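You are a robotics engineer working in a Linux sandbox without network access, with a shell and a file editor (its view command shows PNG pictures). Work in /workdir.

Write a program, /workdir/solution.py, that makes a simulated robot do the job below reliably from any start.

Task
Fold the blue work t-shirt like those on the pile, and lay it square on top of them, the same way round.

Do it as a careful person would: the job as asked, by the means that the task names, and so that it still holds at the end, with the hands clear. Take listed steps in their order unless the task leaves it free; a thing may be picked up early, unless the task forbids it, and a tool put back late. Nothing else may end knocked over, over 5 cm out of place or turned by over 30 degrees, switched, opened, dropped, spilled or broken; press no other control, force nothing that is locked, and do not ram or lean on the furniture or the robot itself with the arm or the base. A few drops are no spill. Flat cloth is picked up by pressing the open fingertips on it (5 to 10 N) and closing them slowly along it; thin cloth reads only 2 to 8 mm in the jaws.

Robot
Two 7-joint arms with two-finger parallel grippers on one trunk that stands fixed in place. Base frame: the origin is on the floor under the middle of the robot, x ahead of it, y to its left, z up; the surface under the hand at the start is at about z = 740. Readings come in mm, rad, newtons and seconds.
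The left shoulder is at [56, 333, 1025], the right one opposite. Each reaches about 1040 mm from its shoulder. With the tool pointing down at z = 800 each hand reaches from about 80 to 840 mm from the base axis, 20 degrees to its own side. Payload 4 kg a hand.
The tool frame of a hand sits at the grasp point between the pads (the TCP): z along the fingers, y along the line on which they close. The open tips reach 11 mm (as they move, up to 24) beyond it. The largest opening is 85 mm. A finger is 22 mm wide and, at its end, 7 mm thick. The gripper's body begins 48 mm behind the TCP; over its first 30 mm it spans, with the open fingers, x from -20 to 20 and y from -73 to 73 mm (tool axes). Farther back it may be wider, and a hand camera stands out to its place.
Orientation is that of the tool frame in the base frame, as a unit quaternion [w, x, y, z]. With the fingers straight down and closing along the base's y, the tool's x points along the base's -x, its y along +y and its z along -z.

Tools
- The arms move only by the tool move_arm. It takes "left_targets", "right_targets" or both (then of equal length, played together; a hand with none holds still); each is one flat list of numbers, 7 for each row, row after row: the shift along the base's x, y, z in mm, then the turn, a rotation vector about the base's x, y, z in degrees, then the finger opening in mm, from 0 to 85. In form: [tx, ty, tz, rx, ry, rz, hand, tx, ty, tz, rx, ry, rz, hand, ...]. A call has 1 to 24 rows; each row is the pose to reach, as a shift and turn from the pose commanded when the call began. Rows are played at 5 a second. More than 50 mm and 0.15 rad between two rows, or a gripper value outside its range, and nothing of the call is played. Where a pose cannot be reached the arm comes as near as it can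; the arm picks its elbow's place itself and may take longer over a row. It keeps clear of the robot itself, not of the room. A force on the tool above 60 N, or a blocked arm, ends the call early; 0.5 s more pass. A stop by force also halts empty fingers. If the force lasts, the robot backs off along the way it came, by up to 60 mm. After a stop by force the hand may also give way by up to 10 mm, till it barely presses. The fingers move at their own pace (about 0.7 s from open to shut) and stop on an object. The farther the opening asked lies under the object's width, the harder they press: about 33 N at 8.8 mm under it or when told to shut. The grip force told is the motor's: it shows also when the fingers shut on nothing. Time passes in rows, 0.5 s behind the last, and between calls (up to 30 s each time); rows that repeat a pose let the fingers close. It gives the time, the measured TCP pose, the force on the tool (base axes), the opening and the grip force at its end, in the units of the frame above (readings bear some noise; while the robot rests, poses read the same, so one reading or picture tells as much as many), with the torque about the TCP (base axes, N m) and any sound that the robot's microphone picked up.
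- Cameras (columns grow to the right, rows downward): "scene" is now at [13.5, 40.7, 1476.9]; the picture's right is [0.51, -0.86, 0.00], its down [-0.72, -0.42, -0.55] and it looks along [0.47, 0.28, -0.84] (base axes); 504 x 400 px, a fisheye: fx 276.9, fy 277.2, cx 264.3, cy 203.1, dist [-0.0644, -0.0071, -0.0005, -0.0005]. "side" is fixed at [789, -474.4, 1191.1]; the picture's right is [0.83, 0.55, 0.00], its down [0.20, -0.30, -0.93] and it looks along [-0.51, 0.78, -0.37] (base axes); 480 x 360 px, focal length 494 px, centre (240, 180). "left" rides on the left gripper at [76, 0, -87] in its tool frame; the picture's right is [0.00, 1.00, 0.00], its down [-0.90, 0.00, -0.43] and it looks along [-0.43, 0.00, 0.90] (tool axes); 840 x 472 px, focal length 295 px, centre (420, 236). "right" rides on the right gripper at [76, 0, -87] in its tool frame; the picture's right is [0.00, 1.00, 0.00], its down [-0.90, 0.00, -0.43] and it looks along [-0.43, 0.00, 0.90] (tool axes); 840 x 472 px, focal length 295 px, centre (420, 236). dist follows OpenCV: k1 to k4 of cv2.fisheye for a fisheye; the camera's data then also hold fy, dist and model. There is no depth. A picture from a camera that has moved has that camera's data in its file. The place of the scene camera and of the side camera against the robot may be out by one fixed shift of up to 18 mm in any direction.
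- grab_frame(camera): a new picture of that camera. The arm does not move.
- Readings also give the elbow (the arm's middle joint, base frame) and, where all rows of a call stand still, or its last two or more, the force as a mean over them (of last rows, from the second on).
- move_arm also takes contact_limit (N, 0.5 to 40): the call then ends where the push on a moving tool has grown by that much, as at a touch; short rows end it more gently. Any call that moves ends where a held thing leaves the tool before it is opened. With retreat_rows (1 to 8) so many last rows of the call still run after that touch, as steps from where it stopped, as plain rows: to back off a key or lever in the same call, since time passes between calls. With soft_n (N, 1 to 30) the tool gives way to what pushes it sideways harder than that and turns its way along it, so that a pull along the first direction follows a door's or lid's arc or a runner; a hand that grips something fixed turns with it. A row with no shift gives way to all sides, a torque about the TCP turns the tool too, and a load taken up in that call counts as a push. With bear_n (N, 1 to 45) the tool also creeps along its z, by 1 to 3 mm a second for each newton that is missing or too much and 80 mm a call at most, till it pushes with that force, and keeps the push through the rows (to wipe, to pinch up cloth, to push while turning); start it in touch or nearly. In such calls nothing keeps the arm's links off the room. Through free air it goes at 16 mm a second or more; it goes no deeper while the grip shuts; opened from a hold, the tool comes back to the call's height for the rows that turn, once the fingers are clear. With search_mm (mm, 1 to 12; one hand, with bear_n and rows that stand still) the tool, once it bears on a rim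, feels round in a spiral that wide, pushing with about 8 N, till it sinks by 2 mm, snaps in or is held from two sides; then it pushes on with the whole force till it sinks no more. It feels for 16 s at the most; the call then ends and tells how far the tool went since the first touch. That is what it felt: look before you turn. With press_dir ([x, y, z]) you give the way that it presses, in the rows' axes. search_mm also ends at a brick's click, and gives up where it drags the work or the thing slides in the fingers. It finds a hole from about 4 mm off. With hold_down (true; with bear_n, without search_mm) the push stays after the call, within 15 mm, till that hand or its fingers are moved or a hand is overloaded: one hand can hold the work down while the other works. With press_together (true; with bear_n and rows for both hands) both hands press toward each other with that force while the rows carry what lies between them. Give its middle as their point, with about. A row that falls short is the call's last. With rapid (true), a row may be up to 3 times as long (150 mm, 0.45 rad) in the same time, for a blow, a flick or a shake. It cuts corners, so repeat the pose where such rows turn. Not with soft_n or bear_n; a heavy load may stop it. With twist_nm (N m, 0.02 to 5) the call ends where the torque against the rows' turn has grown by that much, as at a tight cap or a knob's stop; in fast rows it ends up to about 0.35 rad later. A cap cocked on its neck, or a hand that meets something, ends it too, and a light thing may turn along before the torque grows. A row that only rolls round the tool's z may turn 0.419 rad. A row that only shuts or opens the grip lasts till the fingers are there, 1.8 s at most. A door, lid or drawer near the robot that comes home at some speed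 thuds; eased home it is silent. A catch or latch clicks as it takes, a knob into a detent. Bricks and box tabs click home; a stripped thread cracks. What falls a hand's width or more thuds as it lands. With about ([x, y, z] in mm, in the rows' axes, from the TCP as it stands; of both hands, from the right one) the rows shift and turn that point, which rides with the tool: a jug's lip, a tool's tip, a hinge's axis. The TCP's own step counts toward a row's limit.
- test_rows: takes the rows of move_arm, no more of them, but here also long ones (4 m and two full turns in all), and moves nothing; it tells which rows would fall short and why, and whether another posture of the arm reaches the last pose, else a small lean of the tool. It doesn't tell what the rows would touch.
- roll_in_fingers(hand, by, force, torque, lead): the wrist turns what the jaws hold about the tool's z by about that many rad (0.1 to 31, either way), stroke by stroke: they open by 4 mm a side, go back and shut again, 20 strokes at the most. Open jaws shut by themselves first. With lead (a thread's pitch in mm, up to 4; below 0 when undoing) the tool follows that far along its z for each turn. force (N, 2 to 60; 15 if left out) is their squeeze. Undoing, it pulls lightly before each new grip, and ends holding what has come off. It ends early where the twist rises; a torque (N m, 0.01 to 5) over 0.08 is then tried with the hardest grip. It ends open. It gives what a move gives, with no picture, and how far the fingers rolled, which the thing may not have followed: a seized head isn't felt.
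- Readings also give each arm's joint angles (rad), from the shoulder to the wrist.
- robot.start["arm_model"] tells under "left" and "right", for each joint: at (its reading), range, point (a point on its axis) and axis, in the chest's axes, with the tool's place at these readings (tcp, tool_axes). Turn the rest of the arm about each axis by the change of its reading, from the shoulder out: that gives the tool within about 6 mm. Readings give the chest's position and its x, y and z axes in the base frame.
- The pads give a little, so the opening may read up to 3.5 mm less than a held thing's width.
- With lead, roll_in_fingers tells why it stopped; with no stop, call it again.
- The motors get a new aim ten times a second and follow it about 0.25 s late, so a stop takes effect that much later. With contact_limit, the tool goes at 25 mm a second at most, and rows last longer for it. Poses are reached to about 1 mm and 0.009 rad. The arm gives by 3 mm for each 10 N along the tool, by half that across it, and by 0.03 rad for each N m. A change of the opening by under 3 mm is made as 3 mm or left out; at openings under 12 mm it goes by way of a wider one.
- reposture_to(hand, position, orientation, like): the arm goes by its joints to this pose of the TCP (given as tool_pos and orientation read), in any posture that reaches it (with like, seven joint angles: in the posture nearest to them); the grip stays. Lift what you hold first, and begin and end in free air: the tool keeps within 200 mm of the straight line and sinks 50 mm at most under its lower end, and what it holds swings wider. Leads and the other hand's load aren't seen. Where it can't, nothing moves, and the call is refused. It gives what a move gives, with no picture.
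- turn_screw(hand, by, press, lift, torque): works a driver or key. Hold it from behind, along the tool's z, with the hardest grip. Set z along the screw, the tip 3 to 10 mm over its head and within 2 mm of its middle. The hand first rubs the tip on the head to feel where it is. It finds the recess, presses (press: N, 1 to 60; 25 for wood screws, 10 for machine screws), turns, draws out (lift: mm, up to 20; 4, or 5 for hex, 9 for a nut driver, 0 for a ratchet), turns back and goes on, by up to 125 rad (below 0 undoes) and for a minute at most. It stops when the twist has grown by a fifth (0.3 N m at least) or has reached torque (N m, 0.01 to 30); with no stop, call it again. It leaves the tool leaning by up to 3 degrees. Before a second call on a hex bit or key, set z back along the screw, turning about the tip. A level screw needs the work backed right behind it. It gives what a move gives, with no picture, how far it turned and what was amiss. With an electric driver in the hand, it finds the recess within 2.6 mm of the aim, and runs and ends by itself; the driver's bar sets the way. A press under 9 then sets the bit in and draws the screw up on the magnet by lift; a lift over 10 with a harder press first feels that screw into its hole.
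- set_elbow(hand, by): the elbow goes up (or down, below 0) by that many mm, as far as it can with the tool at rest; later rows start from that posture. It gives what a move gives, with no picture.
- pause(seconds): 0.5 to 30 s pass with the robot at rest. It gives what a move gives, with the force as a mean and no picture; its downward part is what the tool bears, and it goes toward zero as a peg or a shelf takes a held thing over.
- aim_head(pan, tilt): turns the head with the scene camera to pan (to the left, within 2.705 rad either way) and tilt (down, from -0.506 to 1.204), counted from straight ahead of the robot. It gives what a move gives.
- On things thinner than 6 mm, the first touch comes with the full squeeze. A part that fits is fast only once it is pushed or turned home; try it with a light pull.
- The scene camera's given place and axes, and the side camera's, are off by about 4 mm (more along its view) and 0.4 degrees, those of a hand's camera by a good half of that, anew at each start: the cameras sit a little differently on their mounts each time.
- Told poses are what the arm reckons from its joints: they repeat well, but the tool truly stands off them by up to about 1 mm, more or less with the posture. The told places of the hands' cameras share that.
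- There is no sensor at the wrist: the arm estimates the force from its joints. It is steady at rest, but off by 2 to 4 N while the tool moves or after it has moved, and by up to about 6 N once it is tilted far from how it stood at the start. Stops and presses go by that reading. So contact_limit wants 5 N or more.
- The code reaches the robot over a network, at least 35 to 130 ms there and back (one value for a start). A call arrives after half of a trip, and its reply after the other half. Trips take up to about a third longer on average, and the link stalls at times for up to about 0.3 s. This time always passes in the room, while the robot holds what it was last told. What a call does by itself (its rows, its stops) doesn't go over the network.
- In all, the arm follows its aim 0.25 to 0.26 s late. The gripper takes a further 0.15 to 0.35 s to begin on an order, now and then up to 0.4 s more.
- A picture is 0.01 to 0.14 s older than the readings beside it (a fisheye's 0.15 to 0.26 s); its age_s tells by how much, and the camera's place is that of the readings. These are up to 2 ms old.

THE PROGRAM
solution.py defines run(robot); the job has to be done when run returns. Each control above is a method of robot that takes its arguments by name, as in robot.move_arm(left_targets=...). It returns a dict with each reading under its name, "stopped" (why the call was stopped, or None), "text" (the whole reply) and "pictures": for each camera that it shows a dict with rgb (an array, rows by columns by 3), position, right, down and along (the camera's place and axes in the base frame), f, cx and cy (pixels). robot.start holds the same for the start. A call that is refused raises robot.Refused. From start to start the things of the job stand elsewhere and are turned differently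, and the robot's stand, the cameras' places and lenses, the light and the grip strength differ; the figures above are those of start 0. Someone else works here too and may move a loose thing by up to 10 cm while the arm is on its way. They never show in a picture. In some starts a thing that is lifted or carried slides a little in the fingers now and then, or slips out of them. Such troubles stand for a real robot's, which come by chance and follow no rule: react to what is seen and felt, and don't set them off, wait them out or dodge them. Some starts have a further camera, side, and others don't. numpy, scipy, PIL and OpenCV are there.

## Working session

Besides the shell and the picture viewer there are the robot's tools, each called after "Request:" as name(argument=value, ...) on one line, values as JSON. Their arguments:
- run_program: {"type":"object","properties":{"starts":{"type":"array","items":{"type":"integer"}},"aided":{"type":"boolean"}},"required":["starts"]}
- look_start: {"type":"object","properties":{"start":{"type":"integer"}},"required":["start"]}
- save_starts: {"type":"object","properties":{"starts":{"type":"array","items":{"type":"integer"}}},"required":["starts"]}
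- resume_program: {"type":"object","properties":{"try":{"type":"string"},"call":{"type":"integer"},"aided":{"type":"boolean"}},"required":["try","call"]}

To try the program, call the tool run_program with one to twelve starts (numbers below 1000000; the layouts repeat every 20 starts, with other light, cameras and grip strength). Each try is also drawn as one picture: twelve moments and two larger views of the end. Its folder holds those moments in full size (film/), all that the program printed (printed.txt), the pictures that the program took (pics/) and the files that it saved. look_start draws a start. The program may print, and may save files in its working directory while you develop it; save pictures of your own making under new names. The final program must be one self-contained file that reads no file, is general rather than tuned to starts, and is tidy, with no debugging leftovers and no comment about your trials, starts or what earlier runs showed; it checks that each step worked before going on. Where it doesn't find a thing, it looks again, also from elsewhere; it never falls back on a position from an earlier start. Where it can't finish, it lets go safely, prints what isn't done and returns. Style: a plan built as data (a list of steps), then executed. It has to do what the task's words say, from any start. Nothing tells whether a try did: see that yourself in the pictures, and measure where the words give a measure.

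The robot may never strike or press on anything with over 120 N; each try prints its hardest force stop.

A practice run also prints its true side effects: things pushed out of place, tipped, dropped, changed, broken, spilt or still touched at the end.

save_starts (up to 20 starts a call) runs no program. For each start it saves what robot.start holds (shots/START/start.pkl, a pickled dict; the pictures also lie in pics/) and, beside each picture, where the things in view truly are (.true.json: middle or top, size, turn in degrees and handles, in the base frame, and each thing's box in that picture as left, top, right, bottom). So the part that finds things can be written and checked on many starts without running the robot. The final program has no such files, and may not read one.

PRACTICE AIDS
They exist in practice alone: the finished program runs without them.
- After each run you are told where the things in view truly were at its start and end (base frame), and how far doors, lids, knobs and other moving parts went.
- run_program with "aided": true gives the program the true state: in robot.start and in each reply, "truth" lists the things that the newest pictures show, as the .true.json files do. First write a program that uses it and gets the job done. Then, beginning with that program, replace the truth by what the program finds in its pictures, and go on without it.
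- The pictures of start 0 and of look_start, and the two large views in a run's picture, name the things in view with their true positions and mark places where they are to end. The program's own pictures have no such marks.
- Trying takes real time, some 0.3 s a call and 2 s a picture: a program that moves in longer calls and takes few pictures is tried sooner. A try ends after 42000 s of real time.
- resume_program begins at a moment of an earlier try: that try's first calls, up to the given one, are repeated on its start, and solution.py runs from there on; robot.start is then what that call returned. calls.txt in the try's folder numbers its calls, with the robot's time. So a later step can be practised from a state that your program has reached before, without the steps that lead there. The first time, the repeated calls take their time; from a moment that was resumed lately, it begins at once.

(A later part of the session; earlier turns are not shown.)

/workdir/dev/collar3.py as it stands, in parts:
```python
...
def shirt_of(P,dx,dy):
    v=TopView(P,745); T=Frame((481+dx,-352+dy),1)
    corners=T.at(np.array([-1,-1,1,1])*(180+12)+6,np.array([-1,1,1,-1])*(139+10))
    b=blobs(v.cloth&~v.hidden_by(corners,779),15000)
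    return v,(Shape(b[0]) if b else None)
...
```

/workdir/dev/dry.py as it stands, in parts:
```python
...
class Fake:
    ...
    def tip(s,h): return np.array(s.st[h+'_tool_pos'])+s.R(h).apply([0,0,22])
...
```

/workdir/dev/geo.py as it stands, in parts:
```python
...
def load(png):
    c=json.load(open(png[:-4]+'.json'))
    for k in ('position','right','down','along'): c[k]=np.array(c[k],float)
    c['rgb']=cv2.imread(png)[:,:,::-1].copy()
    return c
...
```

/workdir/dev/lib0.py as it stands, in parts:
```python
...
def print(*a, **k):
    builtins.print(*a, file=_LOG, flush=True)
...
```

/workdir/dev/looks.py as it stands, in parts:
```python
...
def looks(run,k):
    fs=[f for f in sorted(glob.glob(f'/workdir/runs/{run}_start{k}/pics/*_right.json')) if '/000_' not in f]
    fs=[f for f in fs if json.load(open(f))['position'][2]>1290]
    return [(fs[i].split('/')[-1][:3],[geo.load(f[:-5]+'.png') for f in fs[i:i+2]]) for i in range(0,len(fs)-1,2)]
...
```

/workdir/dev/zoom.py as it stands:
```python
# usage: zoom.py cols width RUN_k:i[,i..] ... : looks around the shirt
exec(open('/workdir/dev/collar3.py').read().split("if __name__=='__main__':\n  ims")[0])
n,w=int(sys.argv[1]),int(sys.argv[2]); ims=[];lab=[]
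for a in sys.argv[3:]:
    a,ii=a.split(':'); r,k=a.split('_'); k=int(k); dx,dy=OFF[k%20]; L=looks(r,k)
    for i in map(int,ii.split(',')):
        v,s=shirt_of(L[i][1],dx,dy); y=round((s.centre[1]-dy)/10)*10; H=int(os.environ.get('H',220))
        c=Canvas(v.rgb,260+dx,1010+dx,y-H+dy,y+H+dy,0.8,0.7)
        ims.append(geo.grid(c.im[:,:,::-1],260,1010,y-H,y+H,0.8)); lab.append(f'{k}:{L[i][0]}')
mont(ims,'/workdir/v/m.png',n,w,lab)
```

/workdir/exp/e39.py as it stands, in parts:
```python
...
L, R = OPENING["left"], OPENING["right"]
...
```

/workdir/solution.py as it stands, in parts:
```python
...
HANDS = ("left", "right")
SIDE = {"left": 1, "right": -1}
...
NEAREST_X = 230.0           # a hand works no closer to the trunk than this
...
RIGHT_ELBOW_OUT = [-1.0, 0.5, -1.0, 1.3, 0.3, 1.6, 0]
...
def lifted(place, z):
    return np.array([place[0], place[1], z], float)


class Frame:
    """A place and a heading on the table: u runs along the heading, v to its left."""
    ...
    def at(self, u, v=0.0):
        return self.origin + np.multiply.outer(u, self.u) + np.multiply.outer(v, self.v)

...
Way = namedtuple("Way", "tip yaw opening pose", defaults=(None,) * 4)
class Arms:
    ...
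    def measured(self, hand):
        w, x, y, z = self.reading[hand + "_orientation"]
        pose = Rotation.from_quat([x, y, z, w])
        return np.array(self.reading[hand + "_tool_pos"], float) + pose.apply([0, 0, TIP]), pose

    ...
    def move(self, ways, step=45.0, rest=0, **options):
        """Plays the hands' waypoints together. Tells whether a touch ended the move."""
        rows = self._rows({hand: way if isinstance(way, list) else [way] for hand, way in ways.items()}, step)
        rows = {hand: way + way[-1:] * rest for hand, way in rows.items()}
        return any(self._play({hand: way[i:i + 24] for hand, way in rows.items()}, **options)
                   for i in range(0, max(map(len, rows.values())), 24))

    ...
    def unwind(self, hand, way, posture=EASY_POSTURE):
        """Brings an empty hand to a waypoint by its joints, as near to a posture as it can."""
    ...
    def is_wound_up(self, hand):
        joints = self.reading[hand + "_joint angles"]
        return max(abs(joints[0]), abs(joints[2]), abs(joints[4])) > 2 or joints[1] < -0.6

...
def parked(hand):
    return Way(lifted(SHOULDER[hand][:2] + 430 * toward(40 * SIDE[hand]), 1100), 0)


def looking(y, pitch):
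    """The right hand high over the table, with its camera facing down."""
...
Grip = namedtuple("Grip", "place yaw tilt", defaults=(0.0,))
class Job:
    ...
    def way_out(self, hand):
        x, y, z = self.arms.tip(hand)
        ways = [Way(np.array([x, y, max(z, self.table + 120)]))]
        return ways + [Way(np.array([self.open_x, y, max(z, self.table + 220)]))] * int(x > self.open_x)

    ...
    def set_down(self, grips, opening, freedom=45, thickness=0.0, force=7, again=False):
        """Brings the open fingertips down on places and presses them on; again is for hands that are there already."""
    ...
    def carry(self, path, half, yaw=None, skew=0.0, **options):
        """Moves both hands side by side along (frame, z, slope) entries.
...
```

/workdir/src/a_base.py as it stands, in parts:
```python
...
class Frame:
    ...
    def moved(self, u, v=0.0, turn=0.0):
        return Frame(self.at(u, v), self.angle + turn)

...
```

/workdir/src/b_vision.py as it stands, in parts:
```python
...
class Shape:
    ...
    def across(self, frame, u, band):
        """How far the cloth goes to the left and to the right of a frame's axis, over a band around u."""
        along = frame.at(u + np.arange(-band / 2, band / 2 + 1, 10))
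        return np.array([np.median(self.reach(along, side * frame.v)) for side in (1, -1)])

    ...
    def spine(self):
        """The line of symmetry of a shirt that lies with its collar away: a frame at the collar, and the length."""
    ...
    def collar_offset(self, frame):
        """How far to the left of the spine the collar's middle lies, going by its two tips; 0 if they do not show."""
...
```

View /workdir/v/m.png

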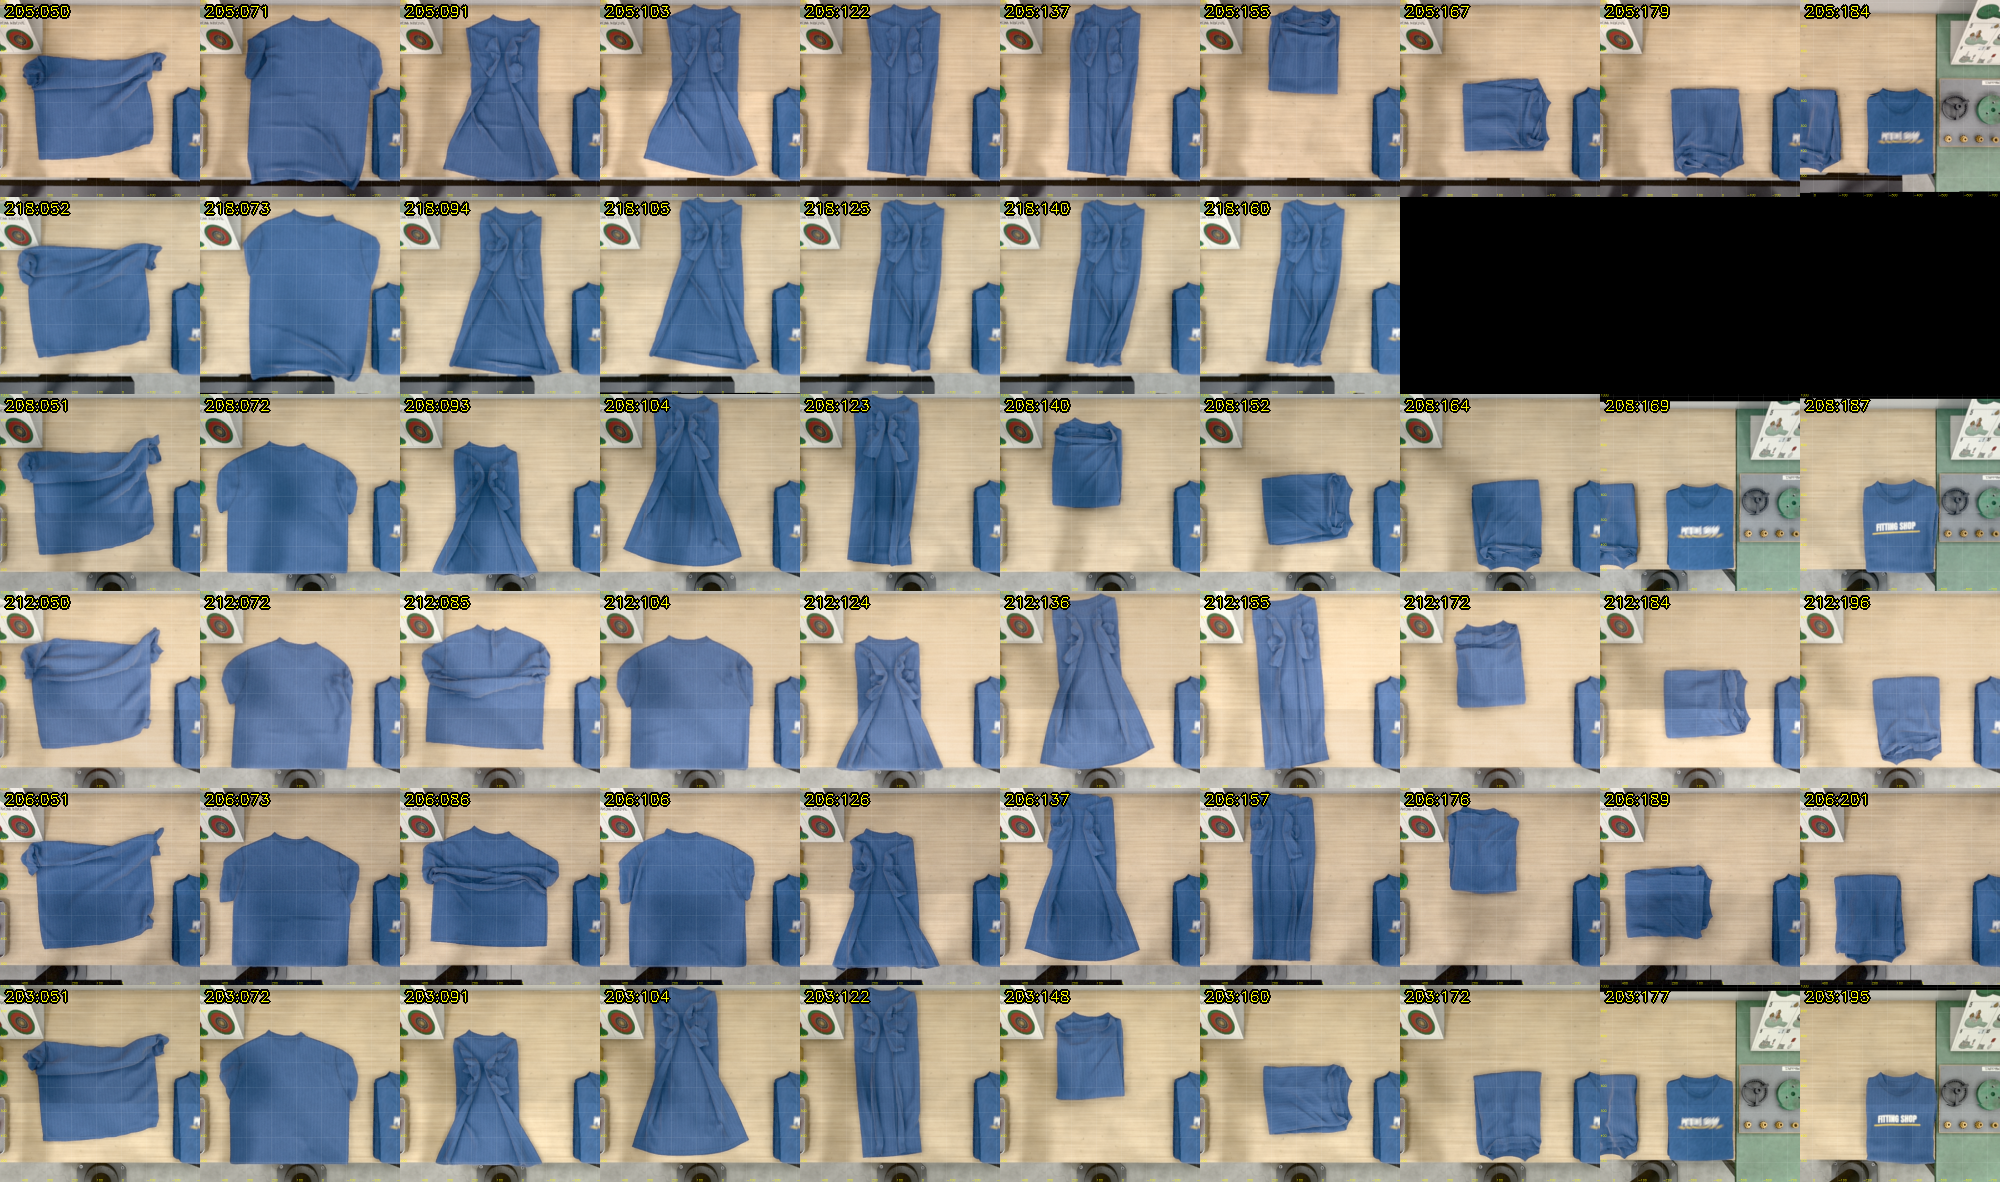

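View /workdir/runs/048_start218/film.png

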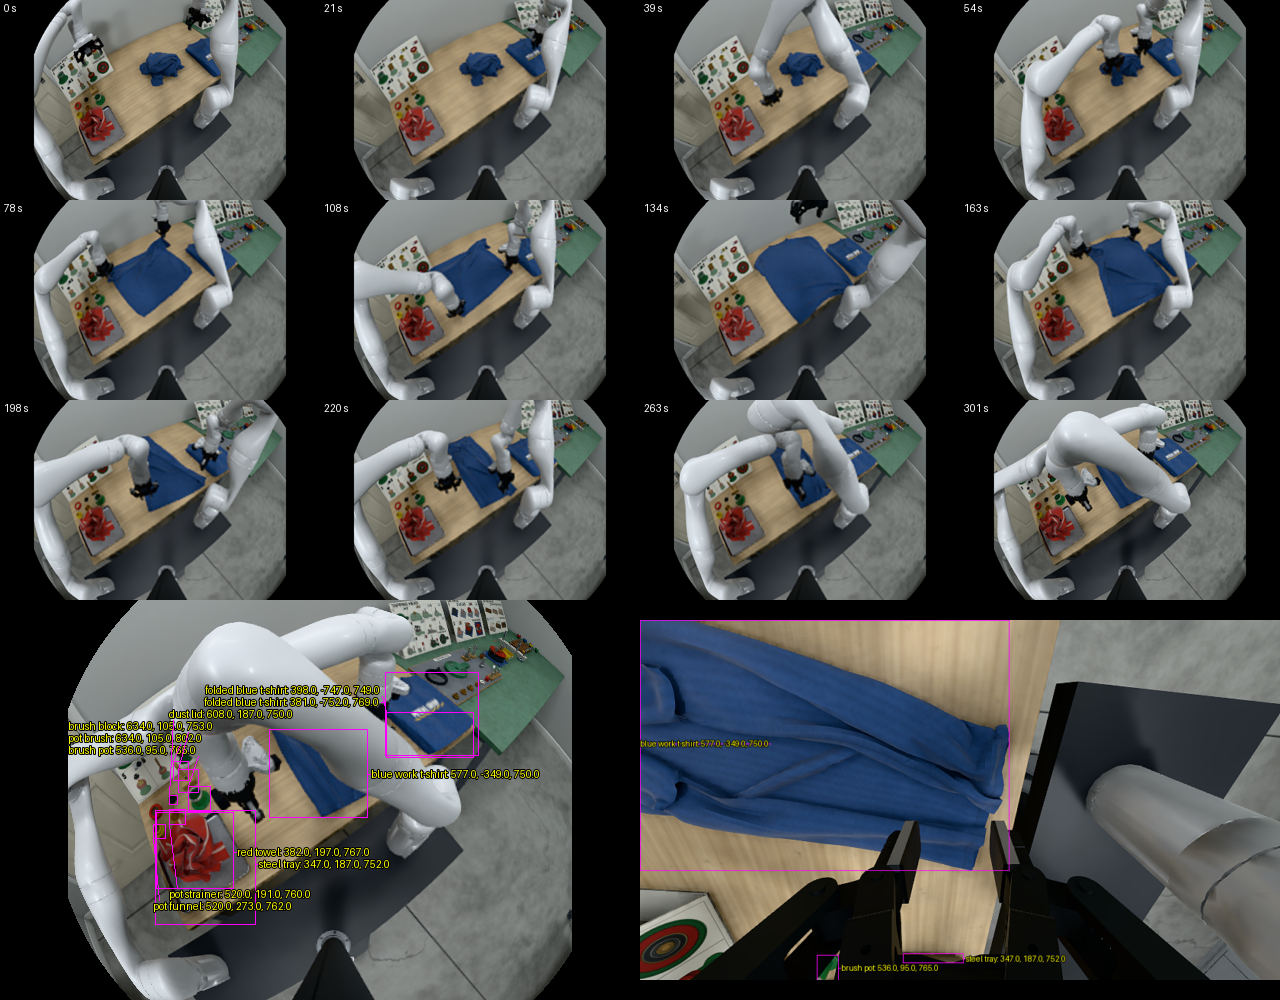

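```bash
cd /workdir && cat dev/exp.py; ls exp | tail -5; ls shots; H=320 python3 dev/zoom.py 5 400 048_205:5,6,7,8,9 048_218:5,6,7,8,9 048_216:5,6,7,8,9 048_209:7,8,9,10,11
```

```text
# usage: exp.py extra.py  -> solution.py that skips the survey and runs EXP[start] (a list of step functions)
import sys,pickle,re
exec(open('/workdir/dev/vt.py').read().split("def pics")[0].split("exec(compile")[1].split("\n",1)[1])
src=''.join(open('/workdir/src/'+f).read() for f in ('a_base.py','b_vision.py','c_steps.py'))
extra=open(sys.argv[1]).read()
g={}; exec(src+extra,g); ks=list(g['EXP'])
poses={k:[float(x) for h in ('left','right') for x in pickle.load(open(f'/workdir/shots/{k}/start.pkl','rb'))[h+'_tool_pos']] for k in ks}
src+=f'''
_POSES, _OFF, VARIANTS = {poses}, {OFF}, {{}}
_real_survey = survey
def survey(job):
    arms = job.arms; dx, dy = _OFF[_K % 20]
    job.table, job.pile_top = 741.0, 778.0
    job.pile = Box(Frame((481 + dx, -351 + dy), 0.5), 357.0, 275.0); job.pile_heading = 0.5
    job.near, job.far, job.left, job.right = 299 + dx, 990 + dx, 460 + dy, -203 + dy
    job.middle, job.open_x = (job.left + job.right) / 2, job.near + 400
    arms.unwind("left", parked("left")); arms.unwind("right", looking(job.middle - 60, 6))
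    job.see_shirt()
    job.room = Shape(job.view.surface_around(job.shirt.mask)).depth
{extra}
'''+open('/workdir/src/dev_tail.py').read().replace('''    print("variant"''','''    globals()["_K"] = k
    PLAN[:] = [("setup", survey)] + [(f.__name__, f) for f in EXP[k]]
    if lay_on_pile not in EXP[k]: globals()["lay_on_pile"] = lambda job: None; PLAN.append(("end", globals()["lay_on_pile"]))
    print("variant"''')
open('/workdir/solution.py','w').write(src); print(ks)
e39.py
e40.py
e41.py
e43.py
0
1
10
100
101
102
104
11
115
119
12
13
14
15
16
17
18
19
2
3
4
5
6
60
62
63
64
65
68
7
8
80
81
82
84
9
95
99
```

View /workdir/v/m.png

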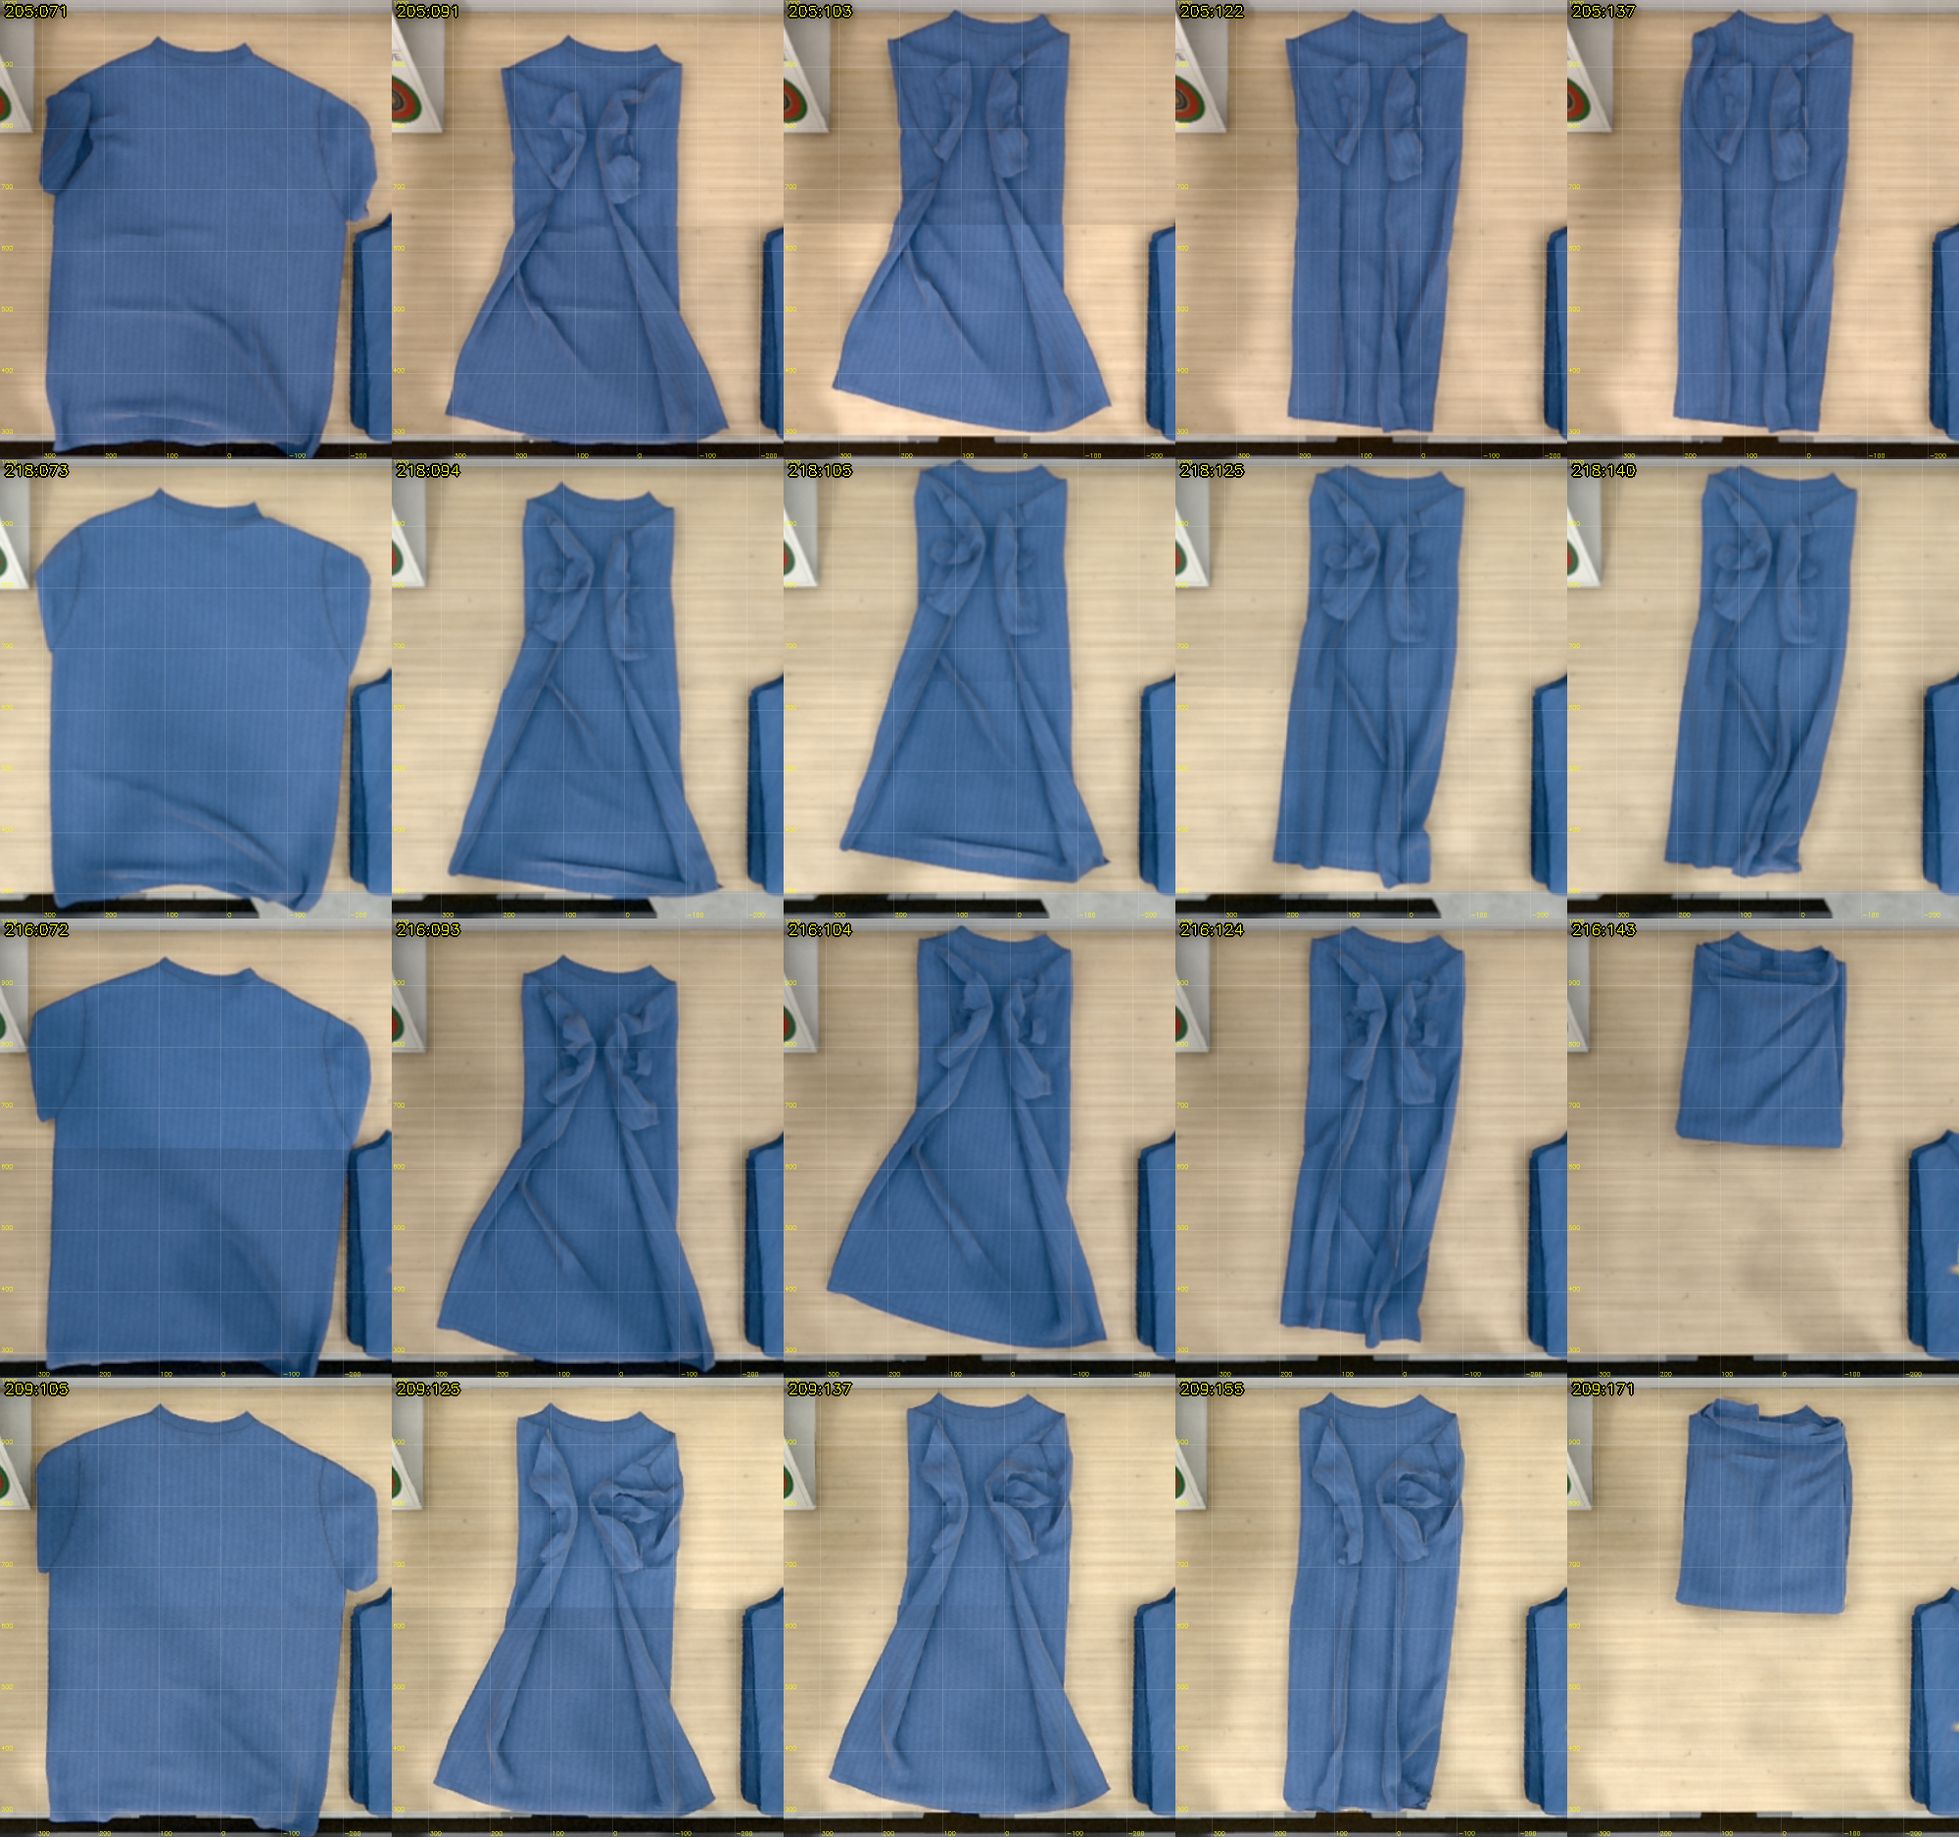

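```bash
cd /workdir && cat > dev/cs.py <<'E'
# edges about the collar's axis after the sleeve folds and before the half fold
exec(open('/workdir/dev/collar3.py').read().split("if __name__=='__main__':\n  ims")[0])
from multiprocessing import Pool
def one(a):
    r,k=a.split('_'); k=int(k); dx,dy=OFF[k%20]; L=looks(r,k); out=a; S=[]
    for i in range(5,len(L)):
        try: v,s=shirt_of(L[i][1],dx,dy); f,l=s.spine()
        except Exception: break
        if l<420 and S: break
        if s.across(f,-130,60).sum()<380: S.append((i,s,f,l))
    for i,s,f,l in (S[0],S[-1]):
        o=s.collar_offset(f); c=f.moved(0,o)
        out+=f' | #{i} len {l:.0f} off {o:+.0f} '+' '.join('%d/%d'%tuple(s.across(c,u,40)) for u in (-70,-130,-200))
    out+=' | widths '+' '.join('%d'%s.across(f,-u*l,40).sum() for u in (.1,.25,.4,.53,.7,.9))
    return out
with Pool(6) as p:
    for o in p.imap(one,sys.argv[1:]): print(o,flush=True)
E
nproc; python3 dev/cs.py 048_{205,208,212,216,217,210,201,206,218,209,213,203} 047_{187,194,195,180,182,191}
```

```text
2
048_205 | #6 len 663 off -18 173/116 163/115 150/116 | #9 len 675 off -18 144/116 153/116 154/117 | widths 260 271 265 256 250 236
048_208 | #6 len 529 off +0 131/120 129/126 125/128 | #8 len 683 off -34 179/78 173/85 162/90 | widths 257 254 250 243 242 247
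048_212 | #8 len 539 off -4 136/121 133/120 129/122 | #10 len 688 off +0 132/125 131/126 125/126 | widths 257 252 250 254 251 250
048_216 | #6 len 656 off +8 132/122 124/127 114/134 | #8 len 662 off +8 134/121 124/125 115/131 | widths 253 249 243 235 230 225
048_217 | #6 len 530 off -6 130/119 129/117 127/118 | #8 len 672 off -4 132/119 130/116 125/116 | widths 251 243 239 235 234 229
048_210 | #8 len 549 off -6 127/114 129/114 129/116 | #10 len 684 off +0 129/114 127/117 122/121 | widths 244 243 246 246 243 230
048_201 | #6 len 537 off +10 120/129 112/131 108/133 | #8 len 688 off +8 126/127 121/129 115/128 | widths 253 243 239 237 233 233
048_206 | #8 len 553 off +8 116/129 117/132 123/140 | #10 len 679 off +42 86/163 88/165 84/169 | widths 247 253 251 241 237 227
048_218 | #6 len 661 off +6 126/118 120/120 115/129 | #10 len 661 off -46 190/59 183/62 173/73 | widths 249 242 244 247 239 215
048_209 | #8 len 663 off +26 119/146 110/159 101/159 | #10 len 682 off +20 121/141 115/150 110/154 | widths 262 263 262 265 257 241
048_213 | #8 len 535 off +6 120/129 118/131 116/135 | #10 len 682 off +12 119/134 117/138 111/139 | widths 253 253 248 240 244 231
048_203 | #6 len 539 off +2 130/124 127/126 122/127 | #8 len 680 off +0 130/127 128/128 126/127 | widths 257 252 255 252 245 234
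047_187 | #6 len 549 off +0 120/117 120/119 118/121 | #9 len 673 off -2 120/117 120/117 120/118 | widths 238 237 241 247 248 237
047_194 | #13 len 666 off +8 124/120 116/122 108/131 | #15 len 666 off +10 125/120 118/122 110/127 | widths 246 240 240 238 236 227
047_195 | #8 len 538 off +10 110/124 111/130 113/134 | #10 len 686 off -44 173/60 172/69 167/75 | widths 232 241 243 249 250 248
047_180 | #6 len 544 off -6 132/118 131/117 127/117 | #8 len 685 off -2 130/122 128/121 125/121 | widths 252 245 247 250 250 242
047_182 | #6 len 540 off +16 112/129 108/133 101/140 | #8 len 677 off +40 111/121 102/139 89/153 | widths 232 241 238 241 242 232
047_191 | #6 len 537 off +4 134/123 125/124 118/127 | #8 len 679 off -2 129/127 129/125 126/124 | widths 254 251 253 254 251 234
```

```bash
cd /workdir && H=210 python3 dev/zoom.py 8 250 048_208:8,9,10,11 048_212:10,11,12,13 048_206:10,11,12,13 048_203:8,9,10,11 048_201:8,9,10,11 048_205:9,10,11,12
```

```text
(no output)
```

View /workdir/v/m.png

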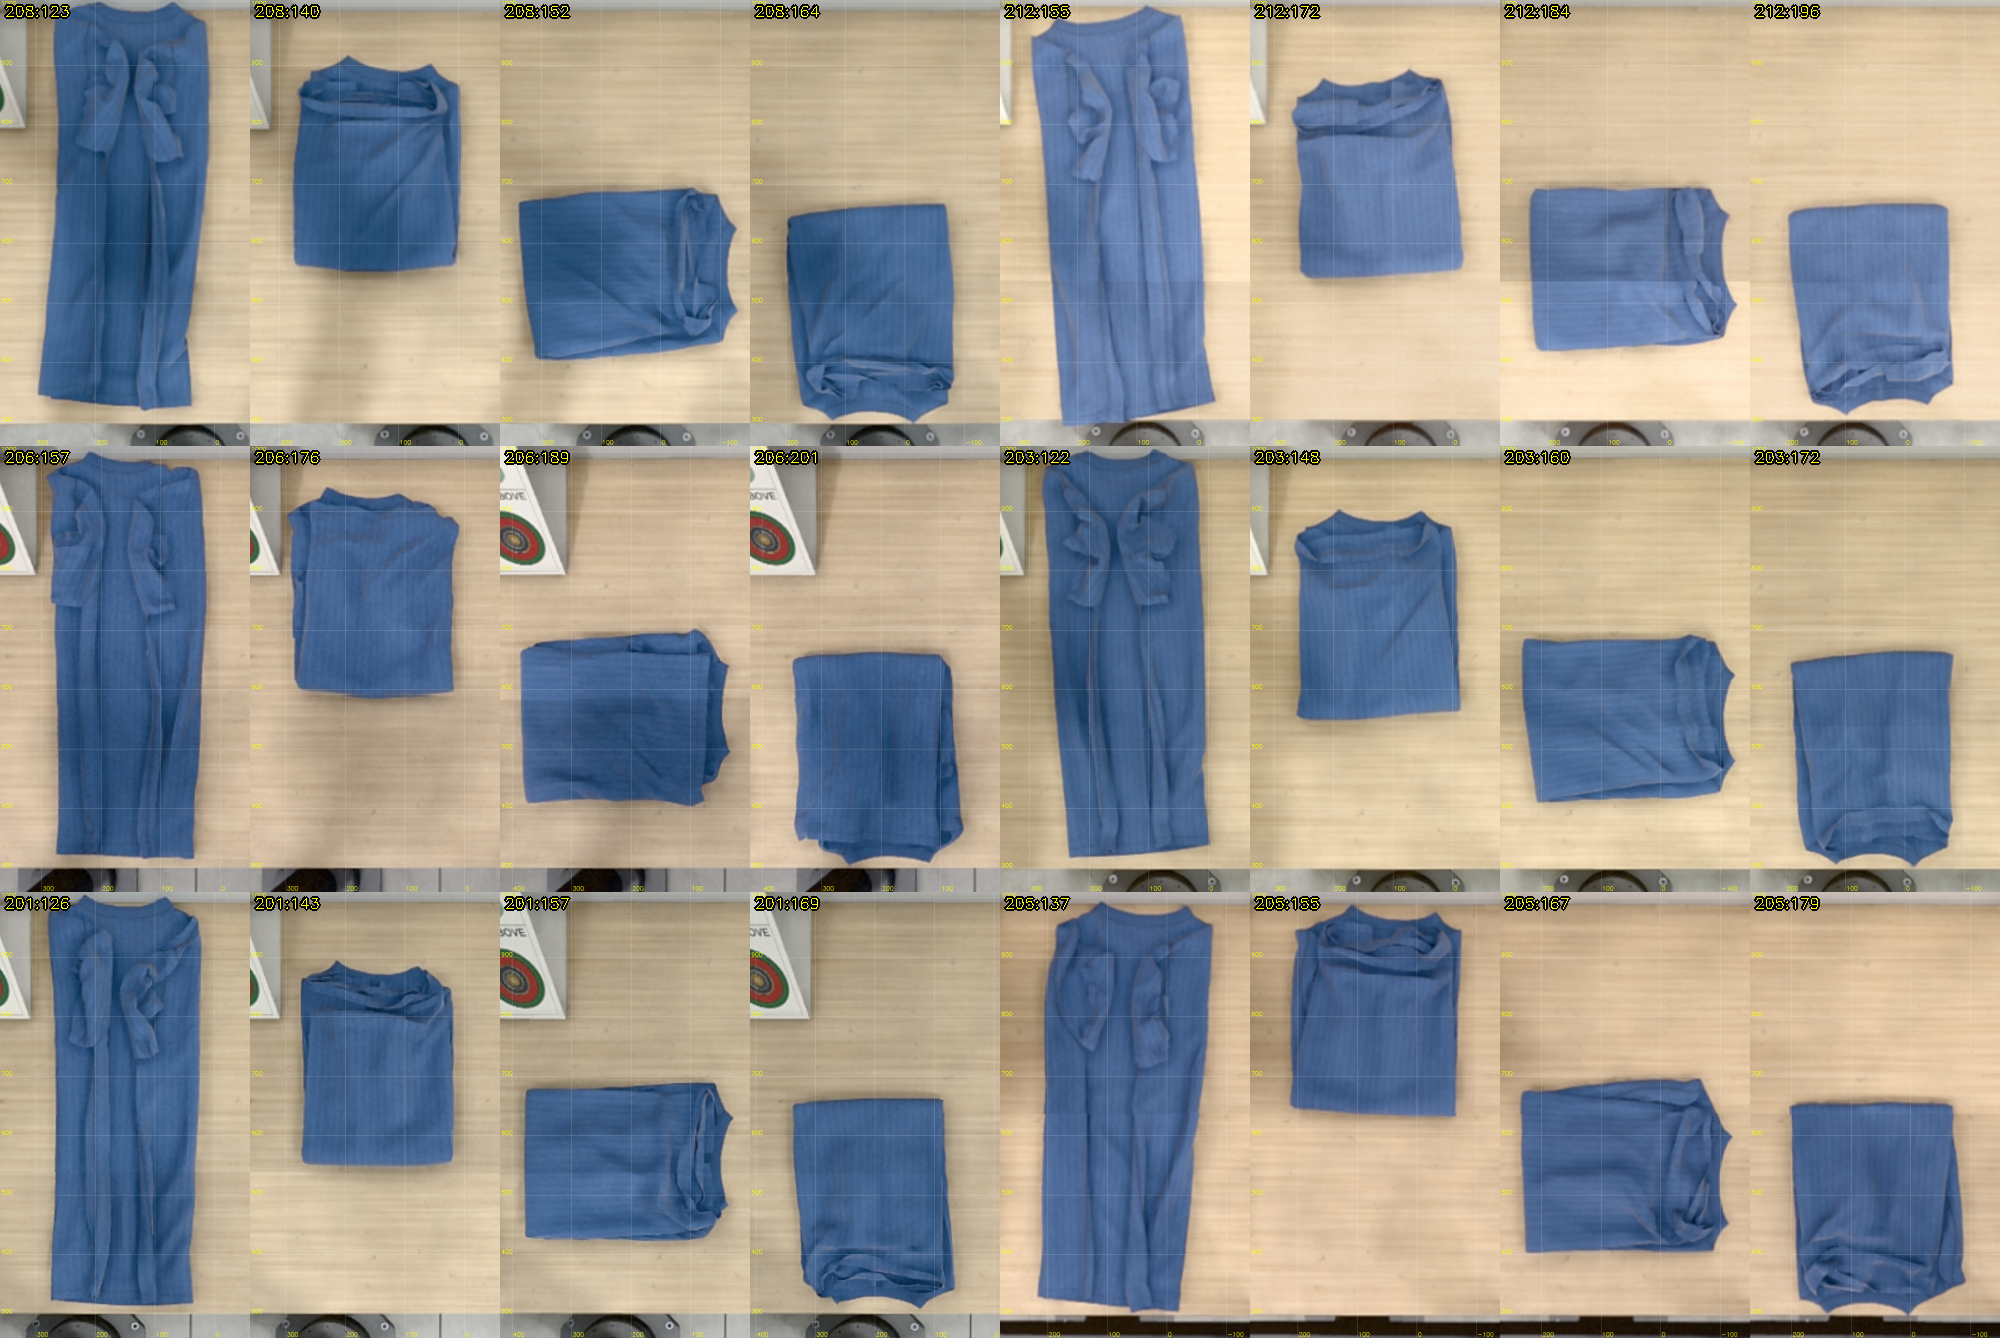

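```bash
cd /workdir && for f in a_base b_vision c_steps; do cp src/$f.py old/${f}_048.py; done; cat > exp/e49.py <<'E'
CASES = [(258, -305, -6, 88), (235, -330, -3, 95), (250, -350, -5, 86), (235, -385, -3, 95), (300, -200, 0, 92), (285, -230, 3, 88),
         (300, -300, 0, 88), (245, -10, -5, 86), (235, -45, -3, 95), (300, -20, 0, 90), (320, -170, 0, 90), (320, 140, 4, 90)]
def hem_test(like):
    def test(job):
        arms = job.arms
        arms.press = lambda *a: None
        job.is_unmoved = lambda *a: True
        def look(y):
            ends = {"left": parked("left"), "right": looking(y, 6)}
            arms.move({hand: job.way_out(hand) + [end] for hand, end in ends.items()})
            for hand, end in ends.items():
                if arms.is_wound_up(hand): arms.unwind(hand, end)
            arms.move({"right": looking(y, 28)})
        def say(tag):
            r = arms.reading
            print("  ##", tag, "gap", [round(float(np.linalg.norm(arms.measured(h)[0] - arms.tip(h))), 1) for h in HANDS],
                  "elbow r", r["right_elbow"], "J", np.array(r["right_joint angles"]), "l", r["left_elbow"], np.array(r["left_joint angles"]))
        for x, y, a, half in CASES:
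            print("## case", x, y, a, half)
            f = Frame((x, y), a)
            try:
                look(y - 50)
                job.table = 745.0
                job.set_down({h: Grip(f.at(-5, s * 200) * [1, 1], -20 * s) for h, s in SIDE.items()}, 38)
                arms.move({"right": [Way(lifted(f.at(0, -120), 830)), Way(lifted(f.at(0, -45), 765)), Way(lifted(f.at(0, -45), 850)), Way(lifted(f.at(80, -195), 885))],
                           "left": Way(lifted(f.at(80, 230), 885))})
                look(y - 50); say("look")
                if like: arms.unwind("right", arms.at["right"], like); say("unwound")
                job.set_down({h: Grip(f.at(0, s * half), a - 90, 5) for h, s in SIDE.items()}, 58, freedom=9, thickness=0); say("down")
                near = (NEAREST_X - f.at(0, np.array([-half, half]))[:, 0].min()) / f.u[0]
                job.carry([(f.moved(near), 755, 0)], half, step=28); say("taut")
                arms.move({h: [Way(arms.tip(h) + lifted(55 * f.u, 70)), Way(arms.tip(h) + lifted(280 * f.u, 228))] for h in HANDS}, step=32); say("arch")
            except Trouble as t:
                print("## TROUBLE", t); say("stuck")
                for _ in range(3):
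                    with suppress(Trouble): look(y - 50)
            with suppress(Trouble):
                look(y - 50)
                arms.unwind("right", looking(y - 50, 6))
    return test
EXP = {15: [hem_test(None)], 95: [hem_test(RIGHT_ELBOW_OUT)], 115: [hem_test([-0.6, 0.45, -0.5, 1.4, 0.1, 1.4, 0])]}
E
python3 dev/exp.py exp/e49.py && python3 -m py_compile solution.py && python3 dev/dry.py 95 2>&1 | tail -12; grep -c "## case" /tmp/dry/log.txt; grep -E "TROUBLE|Error" /tmp/dry/log.txt; python3 -c "
import pickle;s=pickle.load(open('/workdir/shots/0/start.pkl','rb'));m=s['arm_model']['right'];print([j['range'] for j in m['joints']] if 'joints' in m else m)"
```

```text
[15, 95, 115]
layout 95
    reach test right 259 301 [ 233. -503.  775.]
    close test  106
    reach test left 260 301 [258. 189. 775.]
   t 384
done
12
{'at': [-0.04433, 0.34994, -0.7381, 1.40377, 0.23353, 1.47672, 2.45673], 'range': [[-3.05433, 3.05433], [-2.19911, 2.19911], [-3.05433, 3.05433], [0.03491, 2.53073], [-3.05433, 3.05433], [-2.04204, 2.04204], [-3.05433, 3.05433]], 'point': [[60.0, -330.0, -128.4], [59.8, -335.4, 0.0], [131.5, -344.9, 197.6], [199.8, -343.3, 396.7], [356.7, -207.1, 378.6], [438.2, -140.2, 368.7], [438.1, -140.0, 201.2]], 'axis': [[0.0, 0.0, 1.0], [0.0444, 0.999, 0.0], [-0.3425, 0.0152, -0.9394], [-0.5986, 0.7671, 0.2307], [-0.771, -0.6299, 0.0939], [-0.6327, 0.7744, 0.0004], [0.0003, -0.0003, 1.0]], 'slides': [False, False, False, False, False, False, False], 'tcp': [438.0, -140.0, 59.2], 'tool_axes': [[-1.0, -0.0002, 0.0003], [-0.0002, 1.0, 0.0003], [-0.0003, 0.0003, -1.0]]}
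```

Request:
run_program(starts=[15,95,115], aided=true)

```text
start 15: the program ran to its end; ended at 498 s after 176 calls; force stops 0; side effects: none; picture: runs/049_start15/film.png
truly, at the start (base frame, mm): blue work t-shirt middle [611.0, -512.0, 777.0], its own corners (two of the hem, then the upper outer ends) [[508.0, -539.0, 742.0], [610.0, -478.0, 742.0], [536.0, -387.0, 741.0], [556.0, -562.0, 741.0]], the middle of its top edge [732.0, -425.0, 742.0], 14% lying open; red towel middle [533.0, 47.0, 767.0], its own corners [[503.0, 68.0, 745.0], [459.0, -55.0, 745.0], [609.0, 3.0, 768.0], [627.0, 164.0, 741.0]], 25% lying open; steel tray middle [497.0, 37.0, 752.0], turned -90.0 degrees; pot strainer middle [670.0, 41.0, 760.0], turned -90.0 degrees; brush pot middle [686.0, -55.0, 765.0], turned -90.0 degrees; pot brush middle [784.0, -45.0, 802.0], turned -90.0 degrees; pot funnel middle [670.0, 123.0, 762.0], turned -90.0 degrees; dust lid middle [758.0, 37.0, 750.0], turned -90.0 degrees; brush block middle [784.0, -45.0, 753.0], turned -90.0 degrees; folded blue t-shirt middle [531.0, -902.0, 769.0], turned -89.0 degrees; folded blue t-shirt middle [548.0, -897.0, 749.0], turned -91.0 degrees
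truly, at the end (base frame, mm): blue work t-shirt middle [611.0, -512.0, 777.0], its own corners (two of the hem, then the upper outer ends) [[508.0, -539.0, 742.0], [610.0, -478.0, 742.0], [536.0, -387.0, 741.0], [556.0, -562.0, 741.0]], the middle of its top edge [732.0, -425.0, 742.0], 14% lying open

start 95: the program ran to its end; ended at 582 s after 192 calls; force stops 0; side effects: none; picture: runs/049_start95/film.png
truly, at the start (base frame, mm): blue work t-shirt middle [612.0, -512.0, 777.0], its own corners (two of the hem, then the upper outer ends) [[508.0, -539.0, 742.0], [610.0, -478.0, 742.0], [536.0, -387.0, 741.0], [556.0, -561.0, 741.0]], the middle of its top edge [732.0, -425.0, 742.0], 14% lying open; red towel middle [533.0, 47.0, 767.0], its own corners [[503.0, 68.0, 745.0], [459.0, -55.0, 745.0], [609.0, 3.0, 768.0], [627.0, 165.0, 741.0]], 25% lying open; steel tray middle [497.0, 37.0, 752.0], turned -90.0 degrees; brush pot middle [686.0, -55.0, 765.0], turned -90.0 degrees; pot strainer middle [670.0, 41.0, 760.0], turned -90.0 degrees; pot brush middle [784.0, -45.0, 802.0], turned -90.0 degrees; pot funnel middle [670.0, 123.0, 762.0], turned -90.0 degrees; brush block middle [784.0, -45.0, 753.0], turned -90.0 degrees; dust lid middle [758.0, 37.0, 750.0], turned -90.0 degrees; folded blue t-shirt middle [531.0, -902.0, 769.0], turned -89.0 degrees; folded blue t-shirt middle [548.0, -897.0, 749.0], turned -91.0 degrees
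truly, at the end (base frame, mm): blue work t-shirt middle [612.0, -512.0, 777.0], its own corners (two of the hem, then the upper outer ends) [[508.0, -539.0, 742.0], [610.0, -478.0, 742.0], [536.0, -387.0, 741.0], [556.0, -561.0, 741.0]], the middle of its top edge [732.0, -425.0, 742.0], 14% lying open

start 115: the program ran to its end; ended at 529 s after 194 calls; force stops 0; side effects: none; picture: runs/049_start115/film.png
truly, at the start (base frame, mm): blue work t-shirt middle [612.0, -512.0, 777.0], its own corners (two of the hem, then the upper outer ends) [[508.0, -539.0, 742.0], [610.0, -478.0, 742.0], [536.0, -387.0, 741.0], [556.0, -561.0, 741.0]], the middle of its top edge [732.0, -425.0, 742.0], 14% lying open; red towel middle [533.0, 47.0, 767.0], its own corners [[503.0, 68.0, 745.0], [459.0, -55.0, 745.0], [609.0, 3.0, 768.0], [627.0, 165.0, 741.0]], 25% lying open; steel tray middle [497.0, 37.0, 752.0], turned -90.0 degrees; brush pot middle [686.0, -55.0, 765.0], turned -90.0 degrees; pot strainer middle [670.0, 41.0, 760.0], turned -90.0 degrees; pot funnel middle [670.0, 123.0, 762.0], turned -90.0 degrees; pot brush middle [784.0, -45.0, 802.0], turned -90.0 degrees; dust lid middle [758.0, 37.0, 750.0], turned -90.0 degrees; brush block middle [784.0, -45.0, 753.0], turned -90.0 degrees
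truly, at the end (base frame, mm): blue work t-shirt middle [612.0, -512.0, 777.0], its own corners (two of the hem, then the upper outer ends) [[508.0, -539.0, 742.0], [610.0, -478.0, 742.0], [536.0, -387.0, 741.0], [556.0, -561.0, 741.0]], the middle of its top edge [732.0, -425.0, 742.0], 14% lying open
```

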